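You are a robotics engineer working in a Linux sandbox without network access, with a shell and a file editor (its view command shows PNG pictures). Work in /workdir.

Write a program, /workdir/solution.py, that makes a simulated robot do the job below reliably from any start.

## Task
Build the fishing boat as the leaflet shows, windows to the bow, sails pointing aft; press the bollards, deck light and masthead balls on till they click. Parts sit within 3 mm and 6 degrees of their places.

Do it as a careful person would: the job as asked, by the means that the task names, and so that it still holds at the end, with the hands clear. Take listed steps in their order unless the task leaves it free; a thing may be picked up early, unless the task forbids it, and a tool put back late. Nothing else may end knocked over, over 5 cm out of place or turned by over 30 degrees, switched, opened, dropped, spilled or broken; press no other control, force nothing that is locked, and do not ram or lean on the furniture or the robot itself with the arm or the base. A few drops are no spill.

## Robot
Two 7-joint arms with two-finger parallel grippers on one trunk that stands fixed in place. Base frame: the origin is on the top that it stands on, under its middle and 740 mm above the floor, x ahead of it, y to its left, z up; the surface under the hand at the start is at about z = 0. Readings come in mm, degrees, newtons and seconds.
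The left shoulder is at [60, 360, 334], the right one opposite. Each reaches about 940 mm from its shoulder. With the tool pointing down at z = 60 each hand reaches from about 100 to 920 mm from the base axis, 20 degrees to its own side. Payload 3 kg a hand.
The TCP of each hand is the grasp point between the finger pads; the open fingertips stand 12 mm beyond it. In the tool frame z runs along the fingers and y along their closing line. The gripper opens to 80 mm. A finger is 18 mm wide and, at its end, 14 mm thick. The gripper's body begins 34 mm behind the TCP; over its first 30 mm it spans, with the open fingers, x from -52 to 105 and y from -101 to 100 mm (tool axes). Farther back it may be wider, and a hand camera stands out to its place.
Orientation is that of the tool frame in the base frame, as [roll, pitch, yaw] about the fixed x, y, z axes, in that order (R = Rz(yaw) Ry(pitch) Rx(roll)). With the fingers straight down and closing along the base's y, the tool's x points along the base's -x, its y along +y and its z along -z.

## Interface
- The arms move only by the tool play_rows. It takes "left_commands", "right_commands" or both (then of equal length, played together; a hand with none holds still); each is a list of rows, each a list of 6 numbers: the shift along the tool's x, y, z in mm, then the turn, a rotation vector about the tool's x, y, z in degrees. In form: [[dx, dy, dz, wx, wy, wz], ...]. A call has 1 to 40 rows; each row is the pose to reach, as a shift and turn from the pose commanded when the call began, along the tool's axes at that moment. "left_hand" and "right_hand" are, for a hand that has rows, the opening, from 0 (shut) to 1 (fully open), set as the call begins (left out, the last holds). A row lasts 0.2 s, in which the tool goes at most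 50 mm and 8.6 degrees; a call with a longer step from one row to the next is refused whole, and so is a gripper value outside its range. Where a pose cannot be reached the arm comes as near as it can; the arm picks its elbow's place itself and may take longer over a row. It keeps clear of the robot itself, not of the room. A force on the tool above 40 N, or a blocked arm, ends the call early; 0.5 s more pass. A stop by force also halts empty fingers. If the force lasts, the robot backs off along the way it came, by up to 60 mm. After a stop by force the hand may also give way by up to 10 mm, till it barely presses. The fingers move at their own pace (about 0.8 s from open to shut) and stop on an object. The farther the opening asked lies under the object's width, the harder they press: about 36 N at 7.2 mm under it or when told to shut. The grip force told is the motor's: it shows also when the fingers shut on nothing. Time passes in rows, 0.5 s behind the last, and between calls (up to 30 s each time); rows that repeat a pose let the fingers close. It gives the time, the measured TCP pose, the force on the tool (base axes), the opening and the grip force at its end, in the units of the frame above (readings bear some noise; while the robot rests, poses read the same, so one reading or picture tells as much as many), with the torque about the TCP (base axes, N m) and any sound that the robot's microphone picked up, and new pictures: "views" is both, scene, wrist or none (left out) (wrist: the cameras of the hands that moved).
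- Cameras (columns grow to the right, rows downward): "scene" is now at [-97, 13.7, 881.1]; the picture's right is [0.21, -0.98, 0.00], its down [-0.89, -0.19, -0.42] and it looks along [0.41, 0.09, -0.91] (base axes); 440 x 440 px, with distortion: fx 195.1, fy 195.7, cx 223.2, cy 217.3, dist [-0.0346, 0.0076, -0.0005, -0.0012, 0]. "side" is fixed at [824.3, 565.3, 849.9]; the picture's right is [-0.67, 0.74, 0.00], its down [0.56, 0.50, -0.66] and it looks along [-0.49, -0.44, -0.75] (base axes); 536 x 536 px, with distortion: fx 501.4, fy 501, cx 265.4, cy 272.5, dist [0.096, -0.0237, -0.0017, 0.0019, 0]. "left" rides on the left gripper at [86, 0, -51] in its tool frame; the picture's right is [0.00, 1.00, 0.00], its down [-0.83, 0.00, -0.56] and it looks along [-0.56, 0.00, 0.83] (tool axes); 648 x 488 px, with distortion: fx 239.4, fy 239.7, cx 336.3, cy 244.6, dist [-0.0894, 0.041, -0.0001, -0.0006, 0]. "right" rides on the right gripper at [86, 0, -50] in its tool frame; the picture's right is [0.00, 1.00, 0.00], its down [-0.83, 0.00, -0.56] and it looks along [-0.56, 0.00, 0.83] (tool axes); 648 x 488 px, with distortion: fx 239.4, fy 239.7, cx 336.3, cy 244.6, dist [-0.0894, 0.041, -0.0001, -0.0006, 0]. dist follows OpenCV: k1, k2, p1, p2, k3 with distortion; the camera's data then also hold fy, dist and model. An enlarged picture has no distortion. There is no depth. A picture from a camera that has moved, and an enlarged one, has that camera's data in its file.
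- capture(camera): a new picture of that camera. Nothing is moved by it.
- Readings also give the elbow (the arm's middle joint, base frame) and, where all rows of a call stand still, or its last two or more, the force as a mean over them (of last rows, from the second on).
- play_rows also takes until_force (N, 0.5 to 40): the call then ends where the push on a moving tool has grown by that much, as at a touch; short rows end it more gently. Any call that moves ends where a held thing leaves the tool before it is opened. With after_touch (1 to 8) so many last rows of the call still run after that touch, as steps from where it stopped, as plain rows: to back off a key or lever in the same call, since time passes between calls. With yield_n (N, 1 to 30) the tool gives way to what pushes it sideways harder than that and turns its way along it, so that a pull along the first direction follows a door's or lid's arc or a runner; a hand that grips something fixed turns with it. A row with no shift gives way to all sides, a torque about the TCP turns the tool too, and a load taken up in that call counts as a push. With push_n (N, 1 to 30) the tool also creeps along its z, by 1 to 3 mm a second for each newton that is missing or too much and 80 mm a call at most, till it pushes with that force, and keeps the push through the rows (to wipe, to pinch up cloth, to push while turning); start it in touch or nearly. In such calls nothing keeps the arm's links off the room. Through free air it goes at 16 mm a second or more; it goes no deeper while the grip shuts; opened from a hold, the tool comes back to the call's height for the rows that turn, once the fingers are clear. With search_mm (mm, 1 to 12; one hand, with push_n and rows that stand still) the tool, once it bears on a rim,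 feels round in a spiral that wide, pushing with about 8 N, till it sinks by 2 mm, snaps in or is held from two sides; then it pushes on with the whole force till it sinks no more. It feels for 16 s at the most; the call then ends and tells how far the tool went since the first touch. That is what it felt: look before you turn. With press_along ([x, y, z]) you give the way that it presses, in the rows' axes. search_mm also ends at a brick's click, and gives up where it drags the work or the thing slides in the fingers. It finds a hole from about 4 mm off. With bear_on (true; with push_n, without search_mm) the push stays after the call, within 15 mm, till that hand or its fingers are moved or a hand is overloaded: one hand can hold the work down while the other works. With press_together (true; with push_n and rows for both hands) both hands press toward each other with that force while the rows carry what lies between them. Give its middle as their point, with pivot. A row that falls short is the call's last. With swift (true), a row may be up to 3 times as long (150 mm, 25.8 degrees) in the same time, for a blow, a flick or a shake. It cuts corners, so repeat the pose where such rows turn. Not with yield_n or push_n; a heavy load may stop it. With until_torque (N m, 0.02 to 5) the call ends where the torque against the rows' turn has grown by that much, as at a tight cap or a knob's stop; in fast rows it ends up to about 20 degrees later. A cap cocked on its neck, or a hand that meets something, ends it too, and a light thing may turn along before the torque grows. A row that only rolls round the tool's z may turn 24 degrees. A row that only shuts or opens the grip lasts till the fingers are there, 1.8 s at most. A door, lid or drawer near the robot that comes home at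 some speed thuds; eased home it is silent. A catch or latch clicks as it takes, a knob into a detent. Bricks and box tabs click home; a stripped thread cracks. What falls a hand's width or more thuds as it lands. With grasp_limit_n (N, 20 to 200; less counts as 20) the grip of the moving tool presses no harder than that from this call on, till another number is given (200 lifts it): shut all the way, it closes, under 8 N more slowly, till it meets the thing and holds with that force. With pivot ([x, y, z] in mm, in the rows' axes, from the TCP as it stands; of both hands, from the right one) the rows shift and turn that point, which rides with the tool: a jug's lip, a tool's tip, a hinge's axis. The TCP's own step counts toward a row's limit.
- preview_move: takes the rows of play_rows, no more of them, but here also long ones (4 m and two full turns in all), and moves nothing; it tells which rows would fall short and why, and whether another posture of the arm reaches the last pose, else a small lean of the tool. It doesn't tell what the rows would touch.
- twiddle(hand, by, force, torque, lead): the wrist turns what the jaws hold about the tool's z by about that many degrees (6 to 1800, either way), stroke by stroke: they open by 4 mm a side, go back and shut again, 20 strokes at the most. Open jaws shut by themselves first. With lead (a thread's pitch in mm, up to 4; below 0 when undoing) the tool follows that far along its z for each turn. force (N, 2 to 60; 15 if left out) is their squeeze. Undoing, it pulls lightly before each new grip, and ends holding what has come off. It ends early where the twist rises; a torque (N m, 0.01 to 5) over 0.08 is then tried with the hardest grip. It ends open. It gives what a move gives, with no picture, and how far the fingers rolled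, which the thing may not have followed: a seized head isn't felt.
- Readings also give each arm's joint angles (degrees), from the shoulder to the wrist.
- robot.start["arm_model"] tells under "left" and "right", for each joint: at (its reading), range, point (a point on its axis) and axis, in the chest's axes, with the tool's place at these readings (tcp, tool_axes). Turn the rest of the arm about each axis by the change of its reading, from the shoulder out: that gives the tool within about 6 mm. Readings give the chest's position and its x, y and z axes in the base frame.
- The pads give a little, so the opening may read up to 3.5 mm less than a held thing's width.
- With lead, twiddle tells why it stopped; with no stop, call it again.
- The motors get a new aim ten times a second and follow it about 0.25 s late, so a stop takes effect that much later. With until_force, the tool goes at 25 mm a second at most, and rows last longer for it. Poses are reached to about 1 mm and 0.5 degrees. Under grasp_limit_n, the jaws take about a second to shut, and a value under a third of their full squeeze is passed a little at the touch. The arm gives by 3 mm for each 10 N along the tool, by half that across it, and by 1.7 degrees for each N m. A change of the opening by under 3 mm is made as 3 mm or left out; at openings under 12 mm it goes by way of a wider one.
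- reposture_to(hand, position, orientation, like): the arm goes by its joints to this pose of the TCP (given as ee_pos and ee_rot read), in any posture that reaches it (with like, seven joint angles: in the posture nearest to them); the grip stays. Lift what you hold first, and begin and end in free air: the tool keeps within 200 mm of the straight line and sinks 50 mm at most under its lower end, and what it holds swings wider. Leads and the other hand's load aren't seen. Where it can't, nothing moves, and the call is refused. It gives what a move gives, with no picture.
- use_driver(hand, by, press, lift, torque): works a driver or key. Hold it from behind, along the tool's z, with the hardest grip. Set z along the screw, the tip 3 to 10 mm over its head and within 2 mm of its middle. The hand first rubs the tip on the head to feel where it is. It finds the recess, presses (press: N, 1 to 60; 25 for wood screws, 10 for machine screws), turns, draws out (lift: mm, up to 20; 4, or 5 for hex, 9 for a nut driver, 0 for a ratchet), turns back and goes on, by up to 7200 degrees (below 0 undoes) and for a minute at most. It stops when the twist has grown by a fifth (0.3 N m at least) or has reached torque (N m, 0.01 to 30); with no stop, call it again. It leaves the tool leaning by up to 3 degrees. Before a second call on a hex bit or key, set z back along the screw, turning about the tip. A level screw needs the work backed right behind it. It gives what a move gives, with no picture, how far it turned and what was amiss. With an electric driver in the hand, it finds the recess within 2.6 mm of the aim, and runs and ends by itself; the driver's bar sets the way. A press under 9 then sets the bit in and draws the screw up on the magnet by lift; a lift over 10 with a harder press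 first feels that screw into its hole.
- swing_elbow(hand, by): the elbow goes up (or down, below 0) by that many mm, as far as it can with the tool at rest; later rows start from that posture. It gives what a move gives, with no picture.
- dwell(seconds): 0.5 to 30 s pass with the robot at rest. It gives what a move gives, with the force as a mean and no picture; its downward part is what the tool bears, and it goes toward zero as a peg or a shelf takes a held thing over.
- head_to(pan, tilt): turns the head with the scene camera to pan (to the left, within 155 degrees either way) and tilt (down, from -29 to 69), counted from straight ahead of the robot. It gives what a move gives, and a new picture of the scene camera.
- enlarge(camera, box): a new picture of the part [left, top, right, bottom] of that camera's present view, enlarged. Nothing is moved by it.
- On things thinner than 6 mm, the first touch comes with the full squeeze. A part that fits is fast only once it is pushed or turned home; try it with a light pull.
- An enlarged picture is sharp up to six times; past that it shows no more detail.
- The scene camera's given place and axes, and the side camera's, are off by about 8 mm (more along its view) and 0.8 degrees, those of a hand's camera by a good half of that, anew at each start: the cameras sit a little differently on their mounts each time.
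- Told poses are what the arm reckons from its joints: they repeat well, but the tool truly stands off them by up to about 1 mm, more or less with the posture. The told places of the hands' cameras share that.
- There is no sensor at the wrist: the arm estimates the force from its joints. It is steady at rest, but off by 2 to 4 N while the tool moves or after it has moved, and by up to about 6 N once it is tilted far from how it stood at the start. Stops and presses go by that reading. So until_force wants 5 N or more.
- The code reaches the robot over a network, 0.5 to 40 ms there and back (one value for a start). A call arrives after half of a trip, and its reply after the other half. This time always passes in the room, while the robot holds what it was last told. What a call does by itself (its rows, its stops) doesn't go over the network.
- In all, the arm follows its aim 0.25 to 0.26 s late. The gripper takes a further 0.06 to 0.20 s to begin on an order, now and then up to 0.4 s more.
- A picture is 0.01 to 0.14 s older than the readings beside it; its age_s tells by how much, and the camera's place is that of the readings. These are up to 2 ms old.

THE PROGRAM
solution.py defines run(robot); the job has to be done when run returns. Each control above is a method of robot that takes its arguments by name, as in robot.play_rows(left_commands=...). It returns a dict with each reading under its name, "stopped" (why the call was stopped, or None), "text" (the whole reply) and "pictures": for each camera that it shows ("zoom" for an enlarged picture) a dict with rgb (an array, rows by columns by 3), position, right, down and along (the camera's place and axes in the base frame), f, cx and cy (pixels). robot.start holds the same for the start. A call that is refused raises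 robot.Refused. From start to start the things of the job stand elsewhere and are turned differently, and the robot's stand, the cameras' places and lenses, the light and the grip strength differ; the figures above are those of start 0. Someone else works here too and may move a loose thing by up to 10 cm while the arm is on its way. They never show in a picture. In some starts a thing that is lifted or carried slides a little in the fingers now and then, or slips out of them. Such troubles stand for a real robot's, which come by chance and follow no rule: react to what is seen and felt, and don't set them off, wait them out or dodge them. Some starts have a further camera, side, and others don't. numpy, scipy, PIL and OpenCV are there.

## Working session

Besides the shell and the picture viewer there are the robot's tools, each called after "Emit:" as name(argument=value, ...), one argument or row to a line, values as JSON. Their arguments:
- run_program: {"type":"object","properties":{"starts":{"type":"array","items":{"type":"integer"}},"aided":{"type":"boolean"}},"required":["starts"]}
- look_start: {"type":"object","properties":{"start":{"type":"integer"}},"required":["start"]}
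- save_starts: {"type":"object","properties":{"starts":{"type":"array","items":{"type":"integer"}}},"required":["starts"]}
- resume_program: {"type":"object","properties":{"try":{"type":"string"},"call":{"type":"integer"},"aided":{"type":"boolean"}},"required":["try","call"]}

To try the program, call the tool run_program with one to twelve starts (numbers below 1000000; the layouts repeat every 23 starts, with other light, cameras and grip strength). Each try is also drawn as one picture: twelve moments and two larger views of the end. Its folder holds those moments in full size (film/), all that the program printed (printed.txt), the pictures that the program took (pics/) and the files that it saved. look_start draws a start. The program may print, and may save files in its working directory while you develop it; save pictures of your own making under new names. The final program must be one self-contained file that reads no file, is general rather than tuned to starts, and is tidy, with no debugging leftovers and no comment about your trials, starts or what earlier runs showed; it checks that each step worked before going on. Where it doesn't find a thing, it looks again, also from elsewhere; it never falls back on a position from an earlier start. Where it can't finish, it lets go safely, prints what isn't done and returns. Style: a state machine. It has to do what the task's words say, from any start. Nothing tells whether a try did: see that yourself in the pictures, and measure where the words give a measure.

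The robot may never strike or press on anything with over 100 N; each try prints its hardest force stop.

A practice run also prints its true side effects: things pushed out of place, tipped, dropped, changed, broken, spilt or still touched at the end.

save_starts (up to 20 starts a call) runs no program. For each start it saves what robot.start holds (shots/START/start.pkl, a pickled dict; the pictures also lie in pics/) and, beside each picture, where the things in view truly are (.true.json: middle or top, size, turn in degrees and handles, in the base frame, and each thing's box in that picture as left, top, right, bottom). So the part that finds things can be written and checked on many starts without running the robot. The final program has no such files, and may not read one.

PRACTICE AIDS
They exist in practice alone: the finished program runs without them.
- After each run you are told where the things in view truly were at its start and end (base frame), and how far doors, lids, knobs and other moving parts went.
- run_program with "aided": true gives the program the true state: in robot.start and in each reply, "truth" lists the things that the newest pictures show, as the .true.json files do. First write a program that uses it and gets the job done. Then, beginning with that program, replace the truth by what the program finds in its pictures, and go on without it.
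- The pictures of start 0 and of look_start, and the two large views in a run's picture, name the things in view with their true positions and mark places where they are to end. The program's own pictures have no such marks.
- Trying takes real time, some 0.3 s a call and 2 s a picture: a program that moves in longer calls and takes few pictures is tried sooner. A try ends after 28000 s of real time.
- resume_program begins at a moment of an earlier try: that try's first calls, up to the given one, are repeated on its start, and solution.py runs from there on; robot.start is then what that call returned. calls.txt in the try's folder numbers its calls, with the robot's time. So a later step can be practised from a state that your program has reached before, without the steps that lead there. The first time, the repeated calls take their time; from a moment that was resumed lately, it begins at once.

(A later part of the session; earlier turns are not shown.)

```bash
cd /workdir && cat src/c_vision.py
```

```text
# ---------------------------------------------------------------- fitting shapes to pictures

FAINT_EDGE = 0.02
TABLE_GREEN = np.array([108.0, 126.0, 100.0])
# Ranges of hue (degrees), saturation and brightness, in a picture balanced so that the table has the colour above.
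PALETTE = {
    "table": [(58, 142, 0.08, 0.37, 0.12, 0.8)],
    "red": [(345, 11, 0.45, 1, 0.12, 1)],
    "orange": [(11, 29, 0.55, 1, 0.12, 1)],
    "gold": [(31, 60, 0.5, 1, 0.1, 1)],
    "wood": [(12, 50, 0.25, 1, 0.08, 1)],
    "moss": [(106, 145, 0.3, 1, 0.06, 0.55)],
    "green": [(112, 145, 0.42, 1, 0.1, 1)],
    "teal": [(150, 195, 0.35, 1, 0.06, 1)],
    "blue": [(200, 250, 0.4, 1, 0.08, 1)],
    "white": [(160, 58, 0, 0.36, 0.3, 1), (0, 359.9, 0, 0.08, 0.3, 1)],
    "black": [(0, 359.9, 0, 1, 0, 0.11), (160, 58, 0, 0.3, 0, 0.38), (0, 359.9, 0, 0.1, 0, 0.38)],
}


class View:
    """One picture with its camera. `told` is the camera's pose as reported, `pose` as calibrated."""

    def __init__(self, picture, correction=np.eye(4)):
        self.rgb = np.ascontiguousarray(picture["rgb"])
        self.size = np.array(self.rgb.shape[1::-1])
        axes = np.array([picture["right"], picture["down"], picture["along"]], float).T
        self.told = frame(picture["position"], rotation=Rotation.from_matrix(axes).as_matrix())
        self.pose = self.told @ correction
        self.focal = np.array([picture["f"], picture.get("fy", picture["f"])], float)
        self.centre = np.array([picture["cx"], picture["cy"]], float) - 0.5
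        self.dist = np.array(picture.get("dist", np.zeros(5)), float)
        self.robot = []         # (shape, pose) of the robot's own parts, which hide things
        self.screens = []       # the same for the things that may stand in front of a shape being fitted
        self.tool = None        # the pose of the hand that carries the camera
        self.green = TABLE_GREEN
        self._hsv, self._masks, self._tensors = None, {}, {}

    def balance(self, green):
        """Takes the picture's colour cast from the table, whose colour in it is about `green`."""
        some = self.rgb[::3, ::3].reshape(-1, 3)
        alike = some[np.ptp(np.log((some + 1.0) / green), axis=1) < 0.1]
        self.green = np.median(alike, 0) if len(alike) > 0.1 * len(some) else green
        even = cv2.GaussianBlur(self.rgb, (0, 0), 0.7) * (TABLE_GREEN / self.green / 255)
        self._hsv, self._masks = cv2.cvtColor(even.astype(np.float32), cv2.COLOR_RGB2HSV), {}
        return self

    def mask(self, *colours):
        """Which pixels have one of these colours."""
        hue, saturation, brightness = self._hsv[..., 0], self._hsv[..., 1], np.minimum(self._hsv[..., 2], 1)
        for colour in set(colours) - set(self._masks):
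            self._masks[colour] = np.any([
                ((hue - first) % 360 <= (last - first) % 360) & (saturation >= pale) & (saturation <= rich)
                & (brightness >= dark) & (brightness <= light)
                for first, last, pale, rich, dark, light in PALETTE[colour]], 0)
        return np.any([self._masks[colour] for colour in colours], 0)

    @property
    def eye(self):
        return self.pose[:3, 3]

    def pixels(self, points):
        """Pixels of points given in the camera's axes."""
        flat = points[..., :2] / np.maximum(points[..., 2:], 1e-3)
        return flat * self._bulge(flat) * self.focal + self.centre

    def _bulge(self, flat):
        r2 = np.minimum(np.sum(flat ** 2, -1, keepdims=True), 5.0)
        return 1 + r2 * (self.dist[0] + r2 * (self.dist[1] + r2 * self.dist[4]))

    def project(self, points):
        """Pixels of points given in the base frame."""
        return self.pixels(carry(inverse(self.pose), points))

    def rays(self, pixels):
        """Base-frame directions of pixels."""
        seen = flat = (np.asarray(pixels, float) - self.centre) / self.focal
        for _ in range(8):
            flat = seen / self._bulge(flat)
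        return np.concatenate([flat, np.ones_like(flat[..., :1])], -1) @ self.pose[:3, :3].T

    def ground(self, pixels, z=0.0):
        """Where the rays through the pixels come down to the height z; far away where they don't."""
        rays = self.rays(pixels)
        return self.eye + rays * (z - self.eye[2]) / np.minimum(rays[..., 2:], -1e-3)

    def within(self, pixels, border=0):
        return np.all((pixels >= border) & (pixels <= self.size - 1 - border), -1)

    def frames(self, points, border=0):
        """Which base-frame points lie in the picture."""
        return self.within(self.project(points), border) & ((points - self.eye) @ self.pose[:3, 2] > 20)

    def shows(self, points, screens=(), margin=0.0):
        """Which base-frame points lie in the picture, hidden neither by the robot nor by those screens."""
        shown = self.frames(points, 3)
        shown[shown] = ~screened(self.eye, points[shown], [*self.robot, *screens], margin)
        return shown

    def sample(self, image, points):
        """An image's values at base-frame points; a point outside the picture gets that of the border."""
        pixels = np.clip(self.project(points).round(), 0, self.size - 1).astype(int)
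        return image[pixels[..., 1], pixels[..., 0]]

    def contrast(self, pixels, normals, blur):
        """How sharply the colour changes across the given lines, less how much it changes along them."""
        if blur not in self._tensors:
            tones = cv2.GaussianBlur(np.log(self.rgb.astype(np.float32) + 40), (0, 0), blur)
            gx, gy = (cv2.Sobel(tones, cv2.CV_32F, *d, scale=blur / 8) for d in ((1, 0), (0, 1)))
            self._tensors[blur] = np.dstack([(gx * gx).sum(2), (gx * gy).sum(2), (gy * gy).sum(2)])
        t = cv2.remap(self._tensors[blur], pixels.astype(np.float32), None, cv2.INTER_LINEAR)
        nx, ny = normals[:, :1], normals[:, 1:]
        across = t[..., 0] * nx * nx + 2 * t[..., 1] * nx * ny + t[..., 2] * ny * ny
        return np.sqrt(np.maximum(across - 2 * (t[..., 0] + t[..., 2] - across), 0))


class Sight:
    """The visible edge points of a shape in one view. `relative` is the shape's pose in the camera's axes."""

    def __init__(self, view, shape, relative, limit=1200):
        eye = inverse(relative)[:3, 3]
        chosen = shape.outline(eye)
        seen = carry(relative, shape.points[chosen])
        chosen = chosen[(seen[:, 2] > 20) & view.within(view.pixels(seen), 4)]
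        chosen = chosen[::1 + len(chosen) // limit]
        chosen = chosen[~shape.hides(eye, shape.points[chosen])]
        placed = carry(view.pose @ relative, shape.points[chosen])
        self.view = view
        self.chosen = chosen[~screened(view.eye, placed, view.robot + view.screens, 0.4)]
        self.points = shape.points[self.chosen]
        self.pixels = self.at(relative)
        along = unit(view.pixels(carry(relative, self.points + 0.1 * shape.tangents[self.chosen])) - self.pixels)
        self.normals = along[:, ::-1] * [1, -1]

    def at(self, relative):
        return self.view.pixels(carry(relative, self.points))

    def edges(self, width):
        """For each point: how far along its normal the best edge lies, and how clear that edge is (0 to 1)."""
        offsets = span(width + 1, 0.5)
        probes = self.pixels[:, None] + offsets[:, None] * self.normals[:, None]
        strength = self.view.contrast(probes, self.normals, 1.0)
        left, mid, right = strength[:, :-2], strength[:, 1:-1], strength[:, 2:]
        clear = mid ** 2 / (mid ** 2 + FAINT_EDGE ** 2) * ((mid > left) & (mid >= right))
        best = np.argmax(clear * np.sqrt(np.sqrt(mid)) * np.exp(-(offsets[1:-1] / width) ** 2), 1)
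        left, mid, right, clear = (a[np.arange(len(best)), best] for a in (left, mid, right, clear))
        between = np.clip(0.25 * (left - right) / np.minimum(left - 2 * mid + right, -1e-9), -0.5, 0.5)
        return offsets[1:-1][best] + between, clear


def sweep(view, shape, colours, poses, reach):
    """Slides each pose over the table to where its silhouette has the colours and its surroundings have not.

    Returns (score, pose) for each, the best first. A score of 1 is a perfect match.
    """
    cell = min(shape.radius / 22, (shape.high - shape.low).min() / 6)
    middle = carry(poses[0], shape.middle)

    def cast(points):
        """Along the rays to the level of the middle, in cells from it."""
        rays = points.reshape(-1, 3) - view.eye
        return (view.eye + rays * (middle[2] - view.eye[2]) / np.minimum(rays[:, 2:], -1) - middle)[:, :2] / cell

    half = min(int(max(np.abs(cast(carry(pose, shape.corners))).max() for pose in poses)) + 6, 120)
    far = math.ceil(reach / cell)
    steps = span(half + far, 1) * cell
    points = middle + grid(steps, steps, [0.0])
    coloured = view.sample(view.mask(*colours), points)
    coloured[coloured] = view.shows(points[coloured], view.screens)
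    image = coloured.reshape(len(steps), -1)
    found = []
    for pose in poses:
        inside = np.zeros((2 * half + 1, 2 * half + 1), np.uint8)
        for rings in shape.solids:
            corners = np.round(8 * (cast(carry(pose, rings))[:, ::-1] + half)).astype(np.int32)
            cv2.fillConvexPoly(inside, cv2.convexHull(corners), 1, shift=3)
        around = cv2.dilate(inside, cv2.getStructuringElement(cv2.MORPH_ELLIPSE, (9, 9))) - inside
        template = inside / max(inside.sum(), 1) - around / max(around.sum(), 1)
        scores = cv2.matchTemplate(image.astype(np.float32), template.astype(np.float32), cv2.TM_CCORR)
        best = np.array(np.unravel_index(scores.argmax(), scores.shape))
        found.append((float(scores.max()), shifted(pose, [*((best - far) * cell), 0])))
    return sorted(found, key=lambda match: -match[0])


def search(view, shape, poses, shifts, odds=1.0):
    """The pose, out of `poses` each moved by each of `shifts`, whose edges match the picture best.

    odds: by how much to weigh the match of each pose (rows) and shift (columns).
    """
    scores, to_camera = np.zeros((len(poses), len(shifts))), inverse(view.pose)
    for k, pose in enumerate(poses):
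        sight = Sight(view, shape, to_camera @ pose, 400)
        if len(sight.points) >= 10:
            probes = view.pixels(carry(to_camera @ pose, sight.points)[:, None] + shifts @ to_camera[:3, :3].T)
            strength = view.contrast(probes, sight.normals, 2.0)
            scores[k] = (strength / (strength + 3 * FAINT_EDGE)).sum(0) / (len(sight.points) + 10)
    best, shift = np.unravel_index(np.argmax((scores + 1e-6) * odds), scores.shape)
    return shifted(poses[best], shifts[shift]) if scores.any() else poses[len(poses) // 2]


def fit(pairs, relatives, spread, widths=(8, 5, 3, 2, 2), start=None):
    """Adjusts parameters until shapes lie on the pictures' edges.

    pairs: (view, shape); relatives(x): each shape's pose in its camera's axes; spread: how far from zero each
    parameter is expected. Returns the parameters and the share of edge points that were found in place.
    """
    spread = np.asarray(spread, float)
    x = np.zeros(len(spread)) if start is None else np.array(start, float)
    share = 0.0
    for width in widths:
        sights = [Sight(view, shape, relative) for (view, shape), relative in zip(pairs, relatives(x))]
        used = [k for k, sight in enumerate(sights) if len(sight.points)]
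        if sum(len(sight.points) for sight in sights) < 12:
            return x, 0.0
        offset, clear = (np.concatenate(c) for c in zip(*(sights[k].edges(width) for k in used)))

        def moved(y):
            poses = relatives(y)
            return np.concatenate([np.sum((sights[k].at(poses[k]) - sights[k].pixels) * sights[k].normals, 1)
                                   for k in used])

        slope = np.stack([moved(x + step) / 0.01 for step in 0.01 * np.eye(len(x))], 1)
        change = np.zeros(len(x))
        for _ in range(5):
            miss = offset - slope @ change
            weight = 0.05 * clear / (1 + (miss / (0.4 * width)) ** 2) ** 2
            change = np.linalg.solve((slope.T * weight) @ slope + np.diag(spread ** -2),
                                     (slope.T * weight) @ offset - x / spread ** 2)
        x = x + change
        share = float(np.mean((np.abs(offset - slope @ change) < 1.3) * clear))
    return x, share


def refine(views, shape, pose, spread, widths=(8, 5, 3, 2, 2), about=(0, 0, 0)):
    """Fits a shape's pose to the views; spread: shift along, and turn about, the base axes at `about`."""
    pivot = frame(carry(pose, about))

    def moved(x):
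        return pivot @ nudge(x) @ inverse(pivot) @ pose

    x, share = fit([(view, shape) for view in views],
                   lambda y: [inverse(view.pose) @ moved(y) for view in views],
                   np.maximum(spread, 1e-3), widths)
    return moved(x), share
```

```bash
cd /workdir && cat src/d_kit.py src/e_arm.py
```

```text
# ---------------------------------------------------------------- the kit, and the leaflet's steps
# A part's own axes: z up from its underside, x towards the bow once it is fitted.

DECK = 62.0
DECK_WIDTHS = [(-180.8, 41.2), (-160, 44.9), (-140, 48.05), (-120, 50.55), (-100, 52.65), (-80, 54.3), (-60, 55.4),
               (-40, 56.1), (-20, 56.45), (0, 56.5), (20, 56.2), (40, 55.2), (60, 53.35), (80, 50.3), (100, 45.5),
               (120, 38.75), (140, 29.8), (160, 18.1), (170, 11.2), (182.6, 1.5)]
DECK_EDGE = np.array(DECK_WIDTHS + [(x, -y) for x, y in DECK_WIDTHS[::-1]])
RAIL_EDGE = DECK_EDGE * [1.009, 1.0] + np.sign(DECK_EDGE) * [0.0, 1.8]
FORE_MAST, AFT_MAST, WINCH_PEG, HOLD, SQUARE_POST, ROUND_POST, STERN_PEGS = 102.6, -135.6, 140.6, 31.6, -43, -90, -164.6
RACK_TOP = 12.0


def peg(radius, bottom, top, x=0.0, y=0.0):
    return lathe([(radius, bottom), (radius, top - 0.9), (radius - 0.9, top)], x, y)


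def hull_shape():
    solids = [lathe([(10.5, DECK), (10.5, 85)], FORE_MAST), lathe([(10.5, DECK), (10.5, 97)], AFT_MAST),
              peg(4, DECK, 80, WINCH_PEG), peg(4, DECK, 120, ROUND_POST), block(8, 8, DECK, 126, SQUARE_POST),
              peg(2.95, 126, 136, SQUARE_POST), peg(3, DECK, 71, STERN_PEGS, 26), peg(3, DECK, 71, STERN_PEGS, -26),
              block(79.6, 54, DECK, 69.5, HOLD)]
    marks = [circle(5.4, 85, FORE_MAST), circle(5.4, 97, AFT_MAST), prism(DECK_EDGE, 0, DECK)[1],
             prism(RAIL_EDGE, 0, DECK)[1], *(rectangle(34.4, 46.5, 69.5, HOLD + x) for x in (19, -19))]
    return Shape(solids, marks, [prism(RAIL_EDGE, 0, DECK), block(230, 110, 0, 10)])


def rack_shape():
    sockets = [lathe([(11, RACK_TOP), (11, 37)], x, 35) for x in (75, -75)]
    pegs = [lathe([(4.5, RACK_TOP), (4.5, 62)], x, -35) for x in (75, -40)]
    return Shape([block(210, 119.4, 0, RACK_TOP - 0.6), *sockets], plain=pegs, step=2)


def wheelhouse_shape():
    sides = [rectangle(15.6, 13, y, 9, 20)[:, [0, 2, 1]] for y in (23, -23)]
    front = [rectangle(11.5, 13, 20, y, 20)[:, [2, 0, 1]] for y in (-13.6, 0, 13.6)]
    return Shape([block(40, 46, 0, 32)], [rectangle(8.9, 8.9, 32), *sides, *front])


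def sail_shape(height, foot, head):
    web = plate([(-7, 6), (-foot, 7), (-head[0], head[1]), (-7, height - 2)], -1.5, 1.5)
    return Shape([lathe([(8, 0), (8, height)]), web], [circle(5.45, height)])


@dataclass(eq=False)
class Kind:
    """What parts of one make share."""

    shape: Shape
    colours: tuple = ()             # its main colour first
    period: float = 0.0             # a turn that leaves it looking the same; 0: it is round
    widths: tuple = ()              # between the fingers along its y and its x; just one if they grip it by a round
    holds: tuple = ()               # heights at which to grip it, the best first
    grippable: tuple = (0, 0)       # the heights between which the pads find a hold
    clicks: bool = False
    topples: bool = False           # left loose, it rather lies than stands
    reversible: bool = False        # it is the same upside down

    def sides(self):
        """Where the pads can bear: (axes with y across the part, width, length along x, range of heights)."""
        (width, length), height = (*self.widths, 0)[:2], self.shape.high[2]
        sides = [(np.eye(4), width, length, self.grippable), (frame(yaw=90), length, width, self.grippable),
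                 (frame(height / 2 * UP, rotation=spin([90, 0, 0])), height, 0, (-2.5, 2.5))]
        return [side for side in sides if 0 < side[1] < 65]

    def rests(self):
        """The ways it can rest on a table, the likeliest first: (pose with its middle over the origin, period)."""
        ways = [((0, 0, 0), self.period), ((0, 90, 0), 360), ((180, 0, 0), self.period)]
        if self.period:
            ways += [((90, 0, 0), 360), ((-90, 0, 0), 360), ((0, -90, 0), 360)][:int(self.period) // 120]
        if self.topples or self.reversible:
            ways = ways[1::-1] if self.topples else ways[:2]
        rests = []
        for turn, period in ways:
            pose = frame(rotation=spin(turn)) @ frame(-self.shape.middle)
            rests.append((shifted(pose, -carry(pose, self.shape.corners)[:, 2].min() * UP), period))
        return rests


def lamp(colour):
    return Kind(Shape([lathe([(6.5, 0), (6.5, 12.4), (3.8, 16.7)])], step=0.6), (colour,),
                widths=(13,), holds=(10.5,), grippable=(0, 12))


def fish_load(colour):
    return Kind(Shape([block(32, 43.5, 0, 24)], [rectangle(28.6, 40.3, 24)]), (colour, "white"), 180,
                (44, 32), (19, 22), (0, 24))


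HULL = Kind(hull_shape(), ("wood", "white", "black"), 360)
RACK = Kind(rack_shape(), ("wood", "white"), 360)
LEAFLET = Kind(Shape([plate([(0, 0), (153, 262), (156, 260), (4, 0)], -213, 213)],
                     plain=[plate([(4, 0), (156, 260), (200, 0)], -213, 213)], step=4, grain=6), ("white",), 360)
WINCH = Kind(Shape([lathe([(11, 0), (11, 3)]), lathe([(10.9, 3), (10.9, 19)]), lathe([(11, 19), (11, 22)])],
                   [circle(5.15, 22)]), ("moss", "wood", "black"),
             widths=(22,), holds=(13, 16), grippable=(0, 22), reversible=True)
BOLLARD = Kind(Shape([lathe([(6.4, 0), (6.4, 8.3)]), lathe([(6.4, 8.3), (7.5, 15.4), (5.8, 17), (1.5, 18.2)])], step=0.6),
               ("black",), widths=(15,), holds=(11, 13), grippable=(0, 16), clicks=True)
DECKHOUSE = Kind(Shape([block(89.6, 53.6, 0, 26)], [rectangle(9, 9, 26, x) for x in (23.5, -23.5)]), ("white",),
                 180, (54, 90), (20, 25), (0, 26))
SMOKESTACK = Kind(Shape([lathe([(12.4, 0), (12.4, 46)]), lathe([(12.6, 27.4), (12.6, 37.6)])], [circle(4.8, 46)]),
                  ("black", "white"), widths=(25,), holds=(34, 40), grippable=(0, 46))
WHEELHOUSE = Kind(wheelhouse_shape(), ("gold", "black"), 360, (46, 40), (22, 28), (0, 32))
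ROOF = Kind(Shape([block(45.4, 57.4, 0, 7.8), *(peg(2.6, 7.8, 15, 0, y) for y in (20.5, -20.5))],
                  [rectangle(8.9, 8.9, 7.8)]), ("red",), 180, (58, 46), (9,), (0, 8))
DECK_LIGHT = Kind(Shape([lathe([(8, 0), (8, 14.2), (6.7, 17), (5, 19), (1.5, 20)])], [circle(4, 0)], step=0.6),
                  ("gold",), widths=(16,), holds=(11, 13), grippable=(0, 15), clicks=True, topples=True)
MAST = Kind(Shape([lathe([(5, 0), (5, 130)]), peg(2.9, 130, 140)]), ("wood",),
            widths=(10,), holds=(112, 122), grippable=(0, 130))
COLLAR = Kind(Shape([peg(9.6, 0, 15.8)], [circle(6.3, 15.8)], step=0.6), ("gold", "black"),
              widths=(19,), holds=(10,), grippable=(0, 16), reversible=True)
ORANGE_SAIL = Kind(sail_shape(85, 78, (43, 71)), ("orange",), 360, (16,), (76, 82), (0, 85))
WHITE_SAIL = Kind(sail_shape(72, 56, (31, 59.5)), ("white",), 360, (16,), (66, 72), (0, 72))
BALL = Kind(Shape([lathe([(7.4, 0), (7.4, 10.4), (5.7, 14.2), (2, 16.5)])], step=0.6), ("blue",),
            widths=(15,), holds=(10,), grippable=(0, 11), clicks=True)


@dataclass(eq=False)
class Step:
    """A part and its seat on the hull."""

    name: str
    kind: Kind
    seat: tuple                     # (x, y, z) of the part's underside, in the hull's axes
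    slide: float                    # how far above its seat it meets the peg or socket
    racked: tuple = None            # where on the rack it is kept, for those that are
    on: str = None                  # the part that it is set on, if that is not the hull
    early: tuple = (0,)             # how far above its seat it may be let go, to slide down by itself


STEPS = [
    Step("winch drum", WINCH, (WINCH_PEG, 0, DECK), 18),
    Step("port bollard", BOLLARD, (STERN_PEGS, 26, DECK), 9),
    Step("starboard bollard", BOLLARD, (STERN_PEGS, -26, DECK), 9),
    Step("orange fish load", fish_load("orange"), (HOLD + 19, 0, DECK), 7.5),
    Step("teal fish load", fish_load("teal"), (HOLD - 19, 0, DECK), 7.5),
    Step("deckhouse", DECKHOUSE, ((SQUARE_POST + ROUND_POST) / 2, 0, DECK), 74),
    Step("smokestack", SMOKESTACK, (ROUND_POST, 0, 88), 32),
    Step("wheelhouse", WHEELHOUSE, (SQUARE_POST, 0, 88), 48),
    Step("cabin roof", ROOF, (SQUARE_POST, 0, 120), 16),
    Step("deck light", DECK_LIGHT, (SQUARE_POST, 0, 128), 8),
    Step("red side lamp", lamp("red"), (SQUARE_POST, 20.5, 128), 7, on="cabin roof"),
    Step("green side lamp", lamp("green"), (SQUARE_POST, -20.5, 128), 7, on="cabin roof"),
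    Step("fore mast", MAST, (FORE_MAST, 0, DECK), 23, (75, 35, RACK_TOP)),
    Step("aft mast", MAST, (AFT_MAST, 0, DECK), 35, (-75, 35, RACK_TOP)),
    Step("mast collar", COLLAR, (FORE_MAST, 0, 85), 117, on="fore mast", early=(0, 15, 30, 45, 60, 75)),
    Step("orange sail", ORANGE_SAIL, (FORE_MAST, 0, 101), 101, (75, -35, RACK_TOP), "fore mast"),
    Step("white sail", WHITE_SAIL, (AFT_MAST, 0, 97), 105, (-40, -35, RACK_TOP), "aft mast", (0, 3, 6, 10)),
    Step("fore masthead ball", BALL, (FORE_MAST, 0, 192), 10, on="fore mast"),
    Step("aft masthead ball", BALL, (AFT_MAST, 0, 192), 10, on="aft mast"),
]
# ---------------------------------------------------------------- the arms' kinematics

UPPER_ARM = np.array([82.5, 0.0, 316.0])
FOREARM = np.array([-82.5, 0.0, 384.0])
WRIST_TO_TOOL = np.array([-88.0, 0.0, 207.0])
FINGERS_DOWN = np.diag([-1.0, 1.0, -1.0])
CAMERA_MOUNT = frame([86, 0, -51], rotation=spin([0, -34, 0]) @ spin([0, 0, 90]))
TOOL = 6
FINGERTIP = 12.0

# A sphere that rides on a link. It has to keep `room` from things, and the robot keeps it a `berth` from itself.
# `jaw` tells which way the gripper's opening moves it.
SPHERE = np.dtype([("link", int), ("at", float, 3), ("radius", float), ("room", float), ("berth", float),
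                   ("jaw", float)])
# The right arm as rods of spheres: link, the rod's two ends in that link's axes, radius, room, berth.
ARM_RODS = [
    (0, (0, 0, -190), (0, 0, -120), 60, 0, 34), (0, (0, -10, -80), (0, -78, 0), 58, 0, 34),
    (1, (0, 78, 0), (0, 10, 80), 58, 0, 34), (1, (0, 0, 120), (0, 0, 190), 58, 8, 34),
    (2, (0, 0, 215), (35, 20, 270), 58, 10, 36), (2, (82, 20, 316), (82, 62, 316), 56, 10, 36),
    (3, (0, -20, 0), (0, -62, 0), 56, 10, 36), (3, (-40, -25, 45), (-82, 0, 100), 58, 10, 36),
    (4, (0, 0, -250), (0, 10, -210), 58, 10, 36), (4, (0, 50, -185), (0, 55, -175), 45, 10, 36),
    (4, (0, 76, -150), (0, 94, -45), 34, 10, 36), (4, (0, 45, 0), (0, 82, 0), 50, 10, 36),
    (5, (0, 0, 0), (-45, 0, 0), 50, 8, 36), (5, (-88, 0, -42), (-88, 0, 25), 47, 8, 36),
    (6, (0, 0, -145), (0, 0, -130), 46, 6, 34),
    *((6, (12 * x, 45 * y, -127), (9 * x, 66 * y, -123), 24, 4, 34) for x in (1, -1) for y in (1, -1)),
    (6, (0, -80, -98), (0, 80, -98), 23, 3, 35), (6, (0, -81, -76), (0, 81, -76), 23, 3, 35),
    (6, (0, -82, -55), (0, 82, -55), 21, 2, 35), (6, (-10, -93, -42), (-10, 93, -42), 8, 2, 35),
    (6, (10, -93, -42), (10, 93, -42), 8, 2, 35), (6, (-42, -10, -50), (-42, 10, -50), 12, 2, 33),
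    (6, (-40, 0, -60), (-40, 0, -72), 18, 2, 33), (6, (35, 0, -97), (72, 0, -70), 10, 4, 26),
    (6, (87, -4, -55), (87, 4, -55), 21, 4, 26),
]
# One finger's spheres: x, y from the pad's face, z, radius.
FINGER_SPHERES = ([(x, y, z, 3) for x in (-6, 0, 6) for y in (3, 11) for z in (-3, 3, 9)]
                  + [(x, y, z, 6.5) for x in (-4, 4) for y, z in ((12, -9), (16, -16), (19, -23), (19, -30))])
SPHERES = np.array(
    [(link, centre, radius, room, berth, 0) for link, a, b, radius, room, berth in ARM_RODS
     for centre in np.linspace(a, b, 1 + math.ceil(math.dist(a, b) / (0.9 * radius)))]
    + [(TOOL, (x, jaw * y, z), radius, 1, 25, jaw) for jaw in (1, -1) for x, y, z, radius in FINGER_SPHERES], SPHERE)
HAND = SPHERES[SPHERES["link"] == TOOL]


def hand_centres(poses, openings):
    """Where the hand's spheres are (n, spheres, 3) at the tool poses."""
    at = np.tile(HAND["at"], (len(poses), 1, 1))
    at[..., 1] += np.multiply.outer(openings, HAND["jaw"]) / 2
    return at @ poses[:, :3, :3].transpose(0, 2, 1) + poses[:, None, :3, 3]


def finger_shape():
    """One finger as its camera sees it, the pad's face at y = 0."""
    side = [(8.8, -5.1), (8.8, 8.7), (7.9, 10.8), (5.8, 11.7)]
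    outline = side + [(-x, z) for x, z in side[::-1]]
    stem = np.array([rectangle(18, 7.3, -5.1, 0, 11.9), rectangle(21, 13.7, -22.4, 0, 18.9),
                     rectangle(21, 13.7, -35, 0, 18.9)])
    return Shape([plate(outline, 0, 9.5)], plain=[plate(outline, 9.5, 14.3), stem], step=0.5)


FINGER = finger_shape()
PALM = Shape(plain=[block(40, 202, -120, -34)])


def finger_poses(opening):
    return [frame(yaw=yaw) @ frame([0, opening / 2, 0]) for yaw in (0, 180)]


def turns(axis, degrees):
    """Rotation matrices about the y (1) or z (2) axis for an array of angles."""
    angle = np.radians(degrees)
    out = np.zeros(angle.shape + (3, 3))
    a, b = (axis + 1) % 3, (axis + 2) % 3
    out[..., axis, axis] = 1
    out[..., a, a] = out[..., b, b] = np.cos(angle)
    out[..., b, a], out[..., a, b] = np.sin(angle), -np.sin(angle)
    return out


def tool_pose(xyz, yaw, tilt=0.0):
    """The tool with its fingers down, turned about the vertical; a positive tilt lifts its camera."""
    return frame(xyz, yaw) @ frame(rotation=FINGERS_DOWN @ spin([0, tilt, 0]))


class Arm:
    """Forward and inverse kinematics of one arm; joint angles in degrees, one posture to a row."""

    def __init__(self, name, start):
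        model = start["arm_model"][name]
        self.name = name
        self.side = np.sign(model["axis"][0][2])
        self.shoulder = np.round(np.add(start["chest position"], model["point"][0]))
        self.low, self.high = np.array(model["range"], float).T
        self.spheres = SPHERES.copy()
        self.spheres["at"][SPHERES["link"] < TOOL, 1] *= self.side
        self.bulk = self.spheres[SPHERES["radius"] > 15]

    def opened(self, opening):
        """All its spheres, with the fingers that far apart."""
        spheres = self.spheres.copy()
        spheres["at"][:, 1] += spheres["jaw"] * opening / 2
        return spheres

    def centres(self, q, spheres):
        """Where the spheres are (n, spheres, 3) in the postures q."""
        axes, origins = self.links(q)
        out = np.empty((len(axes), len(spheres), 3))
        for k in range(7):
            own = spheres["link"] == k
            out[:, own] = spheres["at"][own] @ axes[:, k].transpose(0, 2, 1) + origins[:, k, None]
        return out

    def links(self, q):
        """Axes (n, 7, 3, 3) and origins (n, 7, 3) of the links behind the seven joints; the last is the tool."""
        q = np.atleast_2d(q)
        axes = [turns(2, self.side * q[:, 0])]
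        for k in range(1, 7):
            axes.append(axes[-1] @ (turns(1, q[:, k]) if k % 2 else turns(2, self.side * q[:, k])))
        shoulder = np.tile(self.shoulder, (len(q), 1))
        elbow = shoulder + axes[2] @ UPPER_ARM
        wrist = elbow + axes[3] @ FOREARM
        origins = [shoulder, shoulder, shoulder, elbow, wrist, wrist, wrist + axes[5] @ WRIST_TO_TOOL]
        return np.stack(axes, 1), np.stack(origins, 1)

    def tool(self, q):
        axes, origins = self.links(q)
        return frame(origins[0, 6], rotation=axes[0, 6])

    def slack(self, q):
        """How far the posture is from a joint's end, or from where the wrist locks."""
        locked = np.hypot((np.abs(q[..., 4]) - 90) / 2, q[..., 5]) - 6
        return np.minimum(np.minimum(q - self.low, self.high - q).min(-1), locked)

    def postures(self, poses, step=4.0):
        """All postures for the tool poses, the last joint taken in steps: (index of the pose, posture)."""
        last = np.arange(self.low[6] + step, self.high[6], step)
        index = np.repeat(np.arange(len(poses)), len(last))
        q7 = np.tile(last, len(poses))
        axes6 = poses[index, :3, :3] @ turns(2, -self.side * q7)
        reach = poses[index, :3, 3] - axes6 @ WRIST_TO_TOOL - self.shoulder
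        upper, fore = np.linalg.norm(UPPER_ARM), np.linalg.norm(FOREARM)
        crook = math.degrees(math.atan2(UPPER_ARM[0], UPPER_ARM[2]) - math.atan2(FOREARM[0], FOREARM[2]))
        with np.errstate(invalid="ignore"):
            q4 = crook + np.degrees(np.arccos((np.sum(reach ** 2, 1) - upper ** 2 - fore ** 2) / (2 * upper * fore)))
            in4 = turns(1, -q4) @ UPPER_ARM + FOREARM
            in6 = np.einsum("nij,ni->nj", axes6, reach)
            roll = np.degrees(np.arcsin(-in6[:, 1] / in4[:, 0]))
        found = []
        for q5 in (roll, wrap(180 - roll)):
            q6 = np.degrees(np.arctan2(in4[:, 0] * np.cos(np.radians(q5)), in4[:, 2]) - np.arctan2(in6[:, 0], in6[:, 2]))
            axes3 = axes6 @ turns(1, -q6) @ turns(2, -q5) @ turns(1, -q4)
            for way in (1, -1):
                q1 = np.degrees(np.arctan2(way * axes3[:, 1, 2], way * axes3[:, 0, 2]))
                q2 = way * np.degrees(np.arccos(np.clip(axes3[:, 2, 2], -1, 1)))
                q3 = np.degrees(np.arctan2(way * axes3[:, 2, 1], -way * axes3[:, 2, 0]))
                found.append(np.c_[self.side * q1, q2, self.side * q3, q4, self.side * q5, wrap(q6 - 70) + 70, q7])
        found = np.concatenate(found)
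        possible = self.slack(found) > 0
        return np.tile(index, 4)[possible], found[possible]

    def follow(self, q, poses):
        """The postures that the least joint motion leads to, from q to nearby poses; NaN where there is none."""
        q = np.array(q, float, ndmin=2)
        for _ in range(5):
            axes, origins = self.links(q)
            tool = origins[:, 6]
            spins = np.stack([axes[:, k, :, 1] if k % 2 else self.side * axes[:, k, :, 2] for k in range(7)], 1)
            jacobian = np.concatenate([np.cross(spins, tool[:, None] - origins), 200 * spins], 2).transpose(0, 2, 1)
            miss = np.c_[poses[..., :3, 3] - tool,
                         100 * np.cross(axes[:, 6], poses[..., :3, :3], axisa=-2, axisb=-2).sum(1)]
            damped = jacobian @ jacobian.transpose(0, 2, 1) + 25 * np.eye(6)
            q = q + np.degrees(np.einsum("nij,ni->nj", jacobian, np.linalg.solve(damped, miss[..., None])[..., 0]))
        q[~(np.linalg.norm(miss, axis=1) < 1.0)] = np.nan
        return q
```

```bash
cd /workdir && cat src/f_world.py
```

```text
# ---------------------------------------------------------------- what stands in the arms' way

TRAVEL_ROOM = 20.0                                      # kept free round a travelling arm
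LEVERS = np.array([11, 11, 8, 9, 4, 4, 1.8])            # about how many mm a degree of each joint moves the hand


@dataclass(eq=False)
class Thing:
    """Something in the scene. `local` is its pose on its parent, or None while its place is unknown."""

    kind: Kind
    local: np.ndarray = None
    parent: "Thing" = None
    evidence: float = 0.0       # how many edge points bore out its pose

    @property
    def shape(self):
        return self.kind.shape

    @property
    def pose(self):
        if self.parent is None or self.local is None:
            return self.local
        return None if self.parent.pose is None else self.parent.pose @ self.local

    def put(self, pose, parent=None):
        self.local, self.parent = pose if parent is None else inverse(parent.pose) @ pose, parent


def fixture(solids, pose=np.eye(4)):
    return Thing(Kind(Shape(plain=solids, grain=5)), pose)


def separation(a, a_radii, b, b_radii):
    """The least gaps (n) between two sets of spheres whose centres are (n, i, 3) and (n or 1, j, 3)."""
    squares = np.sum(a ** 2, -1)[:, :, None] + np.sum(b ** 2, -1)[:, None] - 2 * a @ b.transpose(0, 2, 1)
    return (np.sqrt(np.maximum(squares, 0)) - a_radii[:, None] - b_radii).min((1, 2))


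class World:
    """The robot, the room and the things on the table, as far as they are known."""

    def __init__(self, start):
        self.arms = [Arm(name, start) for name in ("right", "left")]
        self.postures, self.openings = {}, {}
        self.trails = {arm: [] for arm in self.arms}     # postures that each arm has lately passed through
        self.refused = {arm: [] for arm in self.arms}    # postures that have proved to be of no use
        head = np.asarray(start["pictures"]["scene"]["position"], float)
        post = np.linspace(circle(22, 100, count=12), circle(40, head[2], head[0], head[1], count=12), 4)
        base = [lathe([(74, 0), (70, 70), (58, 140)]), block(165, 194, 0, 20, -72), block(150, 150, 0, 85, -55)]
        self.fixtures = [*(fixture(base, frame(arm.shoulder * [1, 1, 0])) for arm in self.arms),
                         fixture([lathe([(53, 0), (53, 36), (36, 86)]), block(168, 58, 85, 103, -11), post[:3]])]
        self.columns = [(0, 0, 8, 600), *((*arm.shoulder[:2], 70, 240) for arm in self.arms)]    # x, y, radius, top
        self.head = fixture([post[2:], block(160, 160, head[2] - 80, head[2] + 80, head[0], head[1])])
        self.hull, self.rack, self.leaflet = Thing(HULL), Thing(RACK), Thing(LEAFLET)
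        self.parts = {step: Thing(step.kind, frame(step.racked), self.rack) if step.racked else Thing(step.kind)
                      for step in STEPS}
        self.clutter = []
        self.table = np.array([[-100.0, -600.0], [750.0, 600.0]])    # its near right and far left corners
        self.unknown = 230.0                                         # things not yet seen may stand this high

    def things(self, skip=()):
        every = [self.head, *self.fixtures, *self.clutter, self.hull, self.rack, self.leaflet, *self.parts.values()]
        return [thing for thing in every if thing not in skip and thing.pose is not None]

    def riders(self, thing):
        """The thing and all that it carries."""
        return [thing, *(rider for part in self.parts.values() if part.parent is thing for rider in self.riders(part))]

    def other(self, arm):
        return self.arms[1 - self.arms.index(arm)]

    def on_table(self, points, inset=0.0):
        return np.all((points[..., :2] > self.table[0] + inset) & (points[..., :2] < self.table[1] - inset), -1)

    def screens(self, skip=()):
        """The things as (shape, pose)."""
        return [(thing.shape, thing.pose) for thing in self.things([self.head, *skip])]

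    @contextlib.contextmanager
    def supposing(self, places):
        """For a while, has the parts stand elsewhere: places is {part: (pose, parent)}."""
        before = {part: (part.local, part.parent) for part in places}
        for part, place in places.items():
            part.put(*place)
        try:
            yield
        finally:
            for part in places:
                part.local, part.parent = before[part]

    def beads(self, arm, with_hand=True):
        """An arm as it stands, as a screen."""
        spheres = arm.spheres[(arm.spheres["jaw"] == 0) & (with_hand | (arm.spheres["link"] < TOOL - 1))]
        return Beads(arm.centres(self.postures[arm], spheres)[0], spheres["radius"]), np.eye(4)

    def clearance(self, points, reach, skip=()):
        """The distance from each point to the nearest thing, up to the reach."""
        found = np.array(np.broadcast_to(reach, len(points)), float)
        around = (points - found[:, None]).T.copy(), (points + found[:, None]).T.copy()
        lowest, highest = around[0].min(1, initial=np.inf), around[1].max(1, initial=-np.inf)
        for thing in self.things(skip):
            pose = thing.pose
            middle, half = carry(pose, thing.shape.middle), np.abs(pose[:3, :3]) @ (thing.shape.high - thing.shape.middle)
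            if np.all((lowest < middle + half) & (highest > middle - half)):
                near = np.all((around[0] < (middle + half)[:, None]) & (around[1] > (middle - half)[:, None]), 0)
                found[near] = np.minimum(found[near], thing.shape.distance(carry(inverse(pose), points[near])))
        return found

    def room(self, centres, spheres, skip=(), enough=TRAVEL_ROOM):
        """The least gap that each set of spheres has to spare, up to `enough`; below 0 it is too near to something."""
        need = spheres["radius"] + spheres["room"]
        x, y, z = np.moveaxis(centres, -1, 0)
        reach = np.tile(need + enough, len(centres))
        free = self.clearance(centres.reshape(-1, 3), reach, skip).reshape(z.shape)
        room = np.min([free, z - self.unknown, self.table[1, 0] - x, self.table[1, 1] - y], 0) - need
        for column_x, column_y, radius, top in self.columns:
            aside = np.maximum(np.sqrt((x - column_x) ** 2 + (y - column_y) ** 2) - radius, 0)
            apart = np.sqrt(aside ** 2 + np.maximum(z - top, 0) ** 2)
            room = np.minimum(room, apart - spheres["radius"] - spheres["berth"])
        return room.min(1, initial=enough)

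    def arm_room(self, arm, q, spheres, skip=(), idle=None):
        """The room that the spheres have in each posture, the other arm as it stands or in the posture `idle`."""
        link, radii, shy = spheres["link"], spheres["radius"], spheres["radius"] + spheres["berth"]
        centres = arm.centres(q, spheres)
        other = self.other(arm)
        beside = other.centres(self.postures[other] if idle is None else idle, other.bulk)
        big = (radii > 6) | (spheres["room"] == 0)
        room = np.minimum(self.room(centres[:, link > 1], spheres[link > 1], skip),
                          separation(centres[:, big], shy[big], beside, other.bulk["radius"] + 6))
        upper, fore, hand = link < 3, link == 4, big & (link == TOOL)
        wrist = big & (link > 3) & ((link > 4) | (spheres["at"][:, 2] > -100))
        folds = np.min([(self.table[1, 1] - centres[:, link < 2, 1] - (radii + spheres["room"])[link < 2]).min(1),
                        separation(centres[:, wrist], shy[wrist], centres[:, upper], radii[upper] + 4),
                        separation(centres[:, hand], radii[hand], centres[:, fore], radii[fore] - 4)], 0)
        return np.where(folds < 0, np.minimum(folds, room), room)

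    def forget_refusals(self):
        self.refused = {arm: [] for arm in self.arms}

    def untried(self, arm, q, apart):
        """Which postures lie that many degrees from all that have proved to be of no use."""
        return np.all(np.abs(q[:, None] - np.reshape(self.refused[arm], (-1, 7))).max(2) > apart, 1)


class Router:
    """Finds an arm's way to a posture, straight in the joints from stop to stop.

    It grows a tree of postures from either end till the two meet, and makes do with less room as it goes on.
    """

    STRIDE = 22.0       # mm between the postures that are checked

    def __init__(self, world, arm, goal, spheres, skip=()):
        self.world, self.arm, self.spheres, self.skip = world, arm, spheres, skip
        self.ends = np.array([world.postures[arm], goal])
        self.tools = np.array([arm.tool(q) for q in self.ends])
        self.end_room = world.arm_room(arm, self.ends, spheres, skip)
        self.trees = [[[q]] for q in self.ends]     # for each end, the ways that lead away from it
        self.patience = 1.0                         # falls to 0, where the arm barely gets through
        self.random = np.random.default_rng(0)

    def passable(self, q):
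        """Which postures have the room that the arm should have gained since it left either end."""
        away = np.linalg.norm(self.arm.links(q)[1][:, TOOL, None] - self.tools[:, :3, 3], axis=2)
        slope, most = 0.01 + 0.14 * self.patience, 3 + (TRAVEL_ROOM - 4.5) * self.patience
        needed = np.minimum((self.end_room - 1.5 + slope * away).min(1), most)
        return ((self.world.arm_room(self.arm, q, self.spheres, self.skip) >= needed) & (self.arm.slack(q) > 0)
                & (self.world.untried(self.arm, q, 8) | (away[:, 0] < 20)))

    def clear(self, a, b):
        line = np.linspace(a, b, 3 + int(np.abs(a - b) @ LEVERS / self.STRIDE))
        return self.passable(line[2::5]).all() and self.passable(line).all()

    def lifted(self, end):
        """Postures with the hand straight above where it is at that end."""
        found = [self.ends[end]]
        for height in np.arange(30, 250, 30):
            found.append(self.arm.follow(found[-1], shifted(self.tools[end], height * UP)[None])[0])
        return [q for q in found[2::2] if self.arm.slack(q) > 2]

    def grow(self, end, aims, strides=12):
        """Extends a tree from its nearest postures towards the aims, each as far as the way is free."""
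        tree = self.trees[end]
        tips = np.array([way[-1] for way in tree])
        nearest = (np.abs(aims[:, None] - tips) @ LEVERS).argmin(1)
        lengths = np.maximum(np.abs(aims - tips[nearest]) @ LEVERS / self.STRIDE, 1)
        ways, reached = np.arange(len(aims)), tips[nearest]
        for stride in range(1, strides + 1):
            ways = ways[lengths[ways] > stride - 1]
            if len(ways):
                q = aims[ways] + (tips[nearest] - aims)[ways] * np.maximum(1 - stride / lengths[ways, None], 0)
                free = self.passable(q)
                ways = ways[free]
                reached[ways] = q[free]
        tree += [[*tree[k], q] for k, q in zip(nearest, reached) if np.any(q != tips[k])]

    def aims(self, end, count):
        """Random postures: near a tree, near the other tree, and with the hand high in front."""
        own, other = (np.array([tree[k][-1] for k in self.random.integers(len(tree), size=count)])
                      for tree in (self.trees[end], self.trees[1 - end]))
        aims = np.where(self.random.random(own.shape) < self.random.random((count, 1)), other, own)
        aims[::3, :4] = 0, -10, 0, 90
        aims += self.random.normal(0, 30, aims.shape) * (self.random.random(aims.shape) < 0.5)
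        return np.clip(aims, self.arm.low + 4, self.arm.high - 4)

    def shortened(self, stops):
        route, at = [], 0
        while at < len(stops) - 1:
            at = next((k for k in range(len(stops) - 1, at + 1, -1) if self.clear(stops[at], stops[k])), at + 1)
            route.append(stops[at])
        return route

    def find(self):
        """The stops after the present posture, or None."""
        failed = set()
        for attempt in range(45):
            self.patience = min(max(1.3 - attempt / 12, 0), 1)
            for end in (0, 1) if attempt else ():
                trail = self.world.trails[self.arm] * (1 - end)
                first = np.reshape(self.lifted(end) + trail, (-1, 7))
                self.grow(end, *((first, 40) if attempt == 1 else (self.aims(end, 30),)))
            a, b = (np.array([way[-1] for way in tree]) for tree in self.trees)
            apart = np.abs(a[:, None] - b) @ LEVERS
            for i, j in failed:
                apart[i, j] = np.inf
            for _ in range(min(apart.size - len(failed), 10)):
                i, j = np.unravel_index(apart.argmin(), apart.shape)
                if self.clear(a[i], b[j]):
                    return self.shortened(self.trees[0][i] + self.trees[1][j][::-1])
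                failed.add((i, j))
                apart[i, j] = np.inf
                apart[i] *= 1.3
                apart[:, j] *= 1.3
        return None
```

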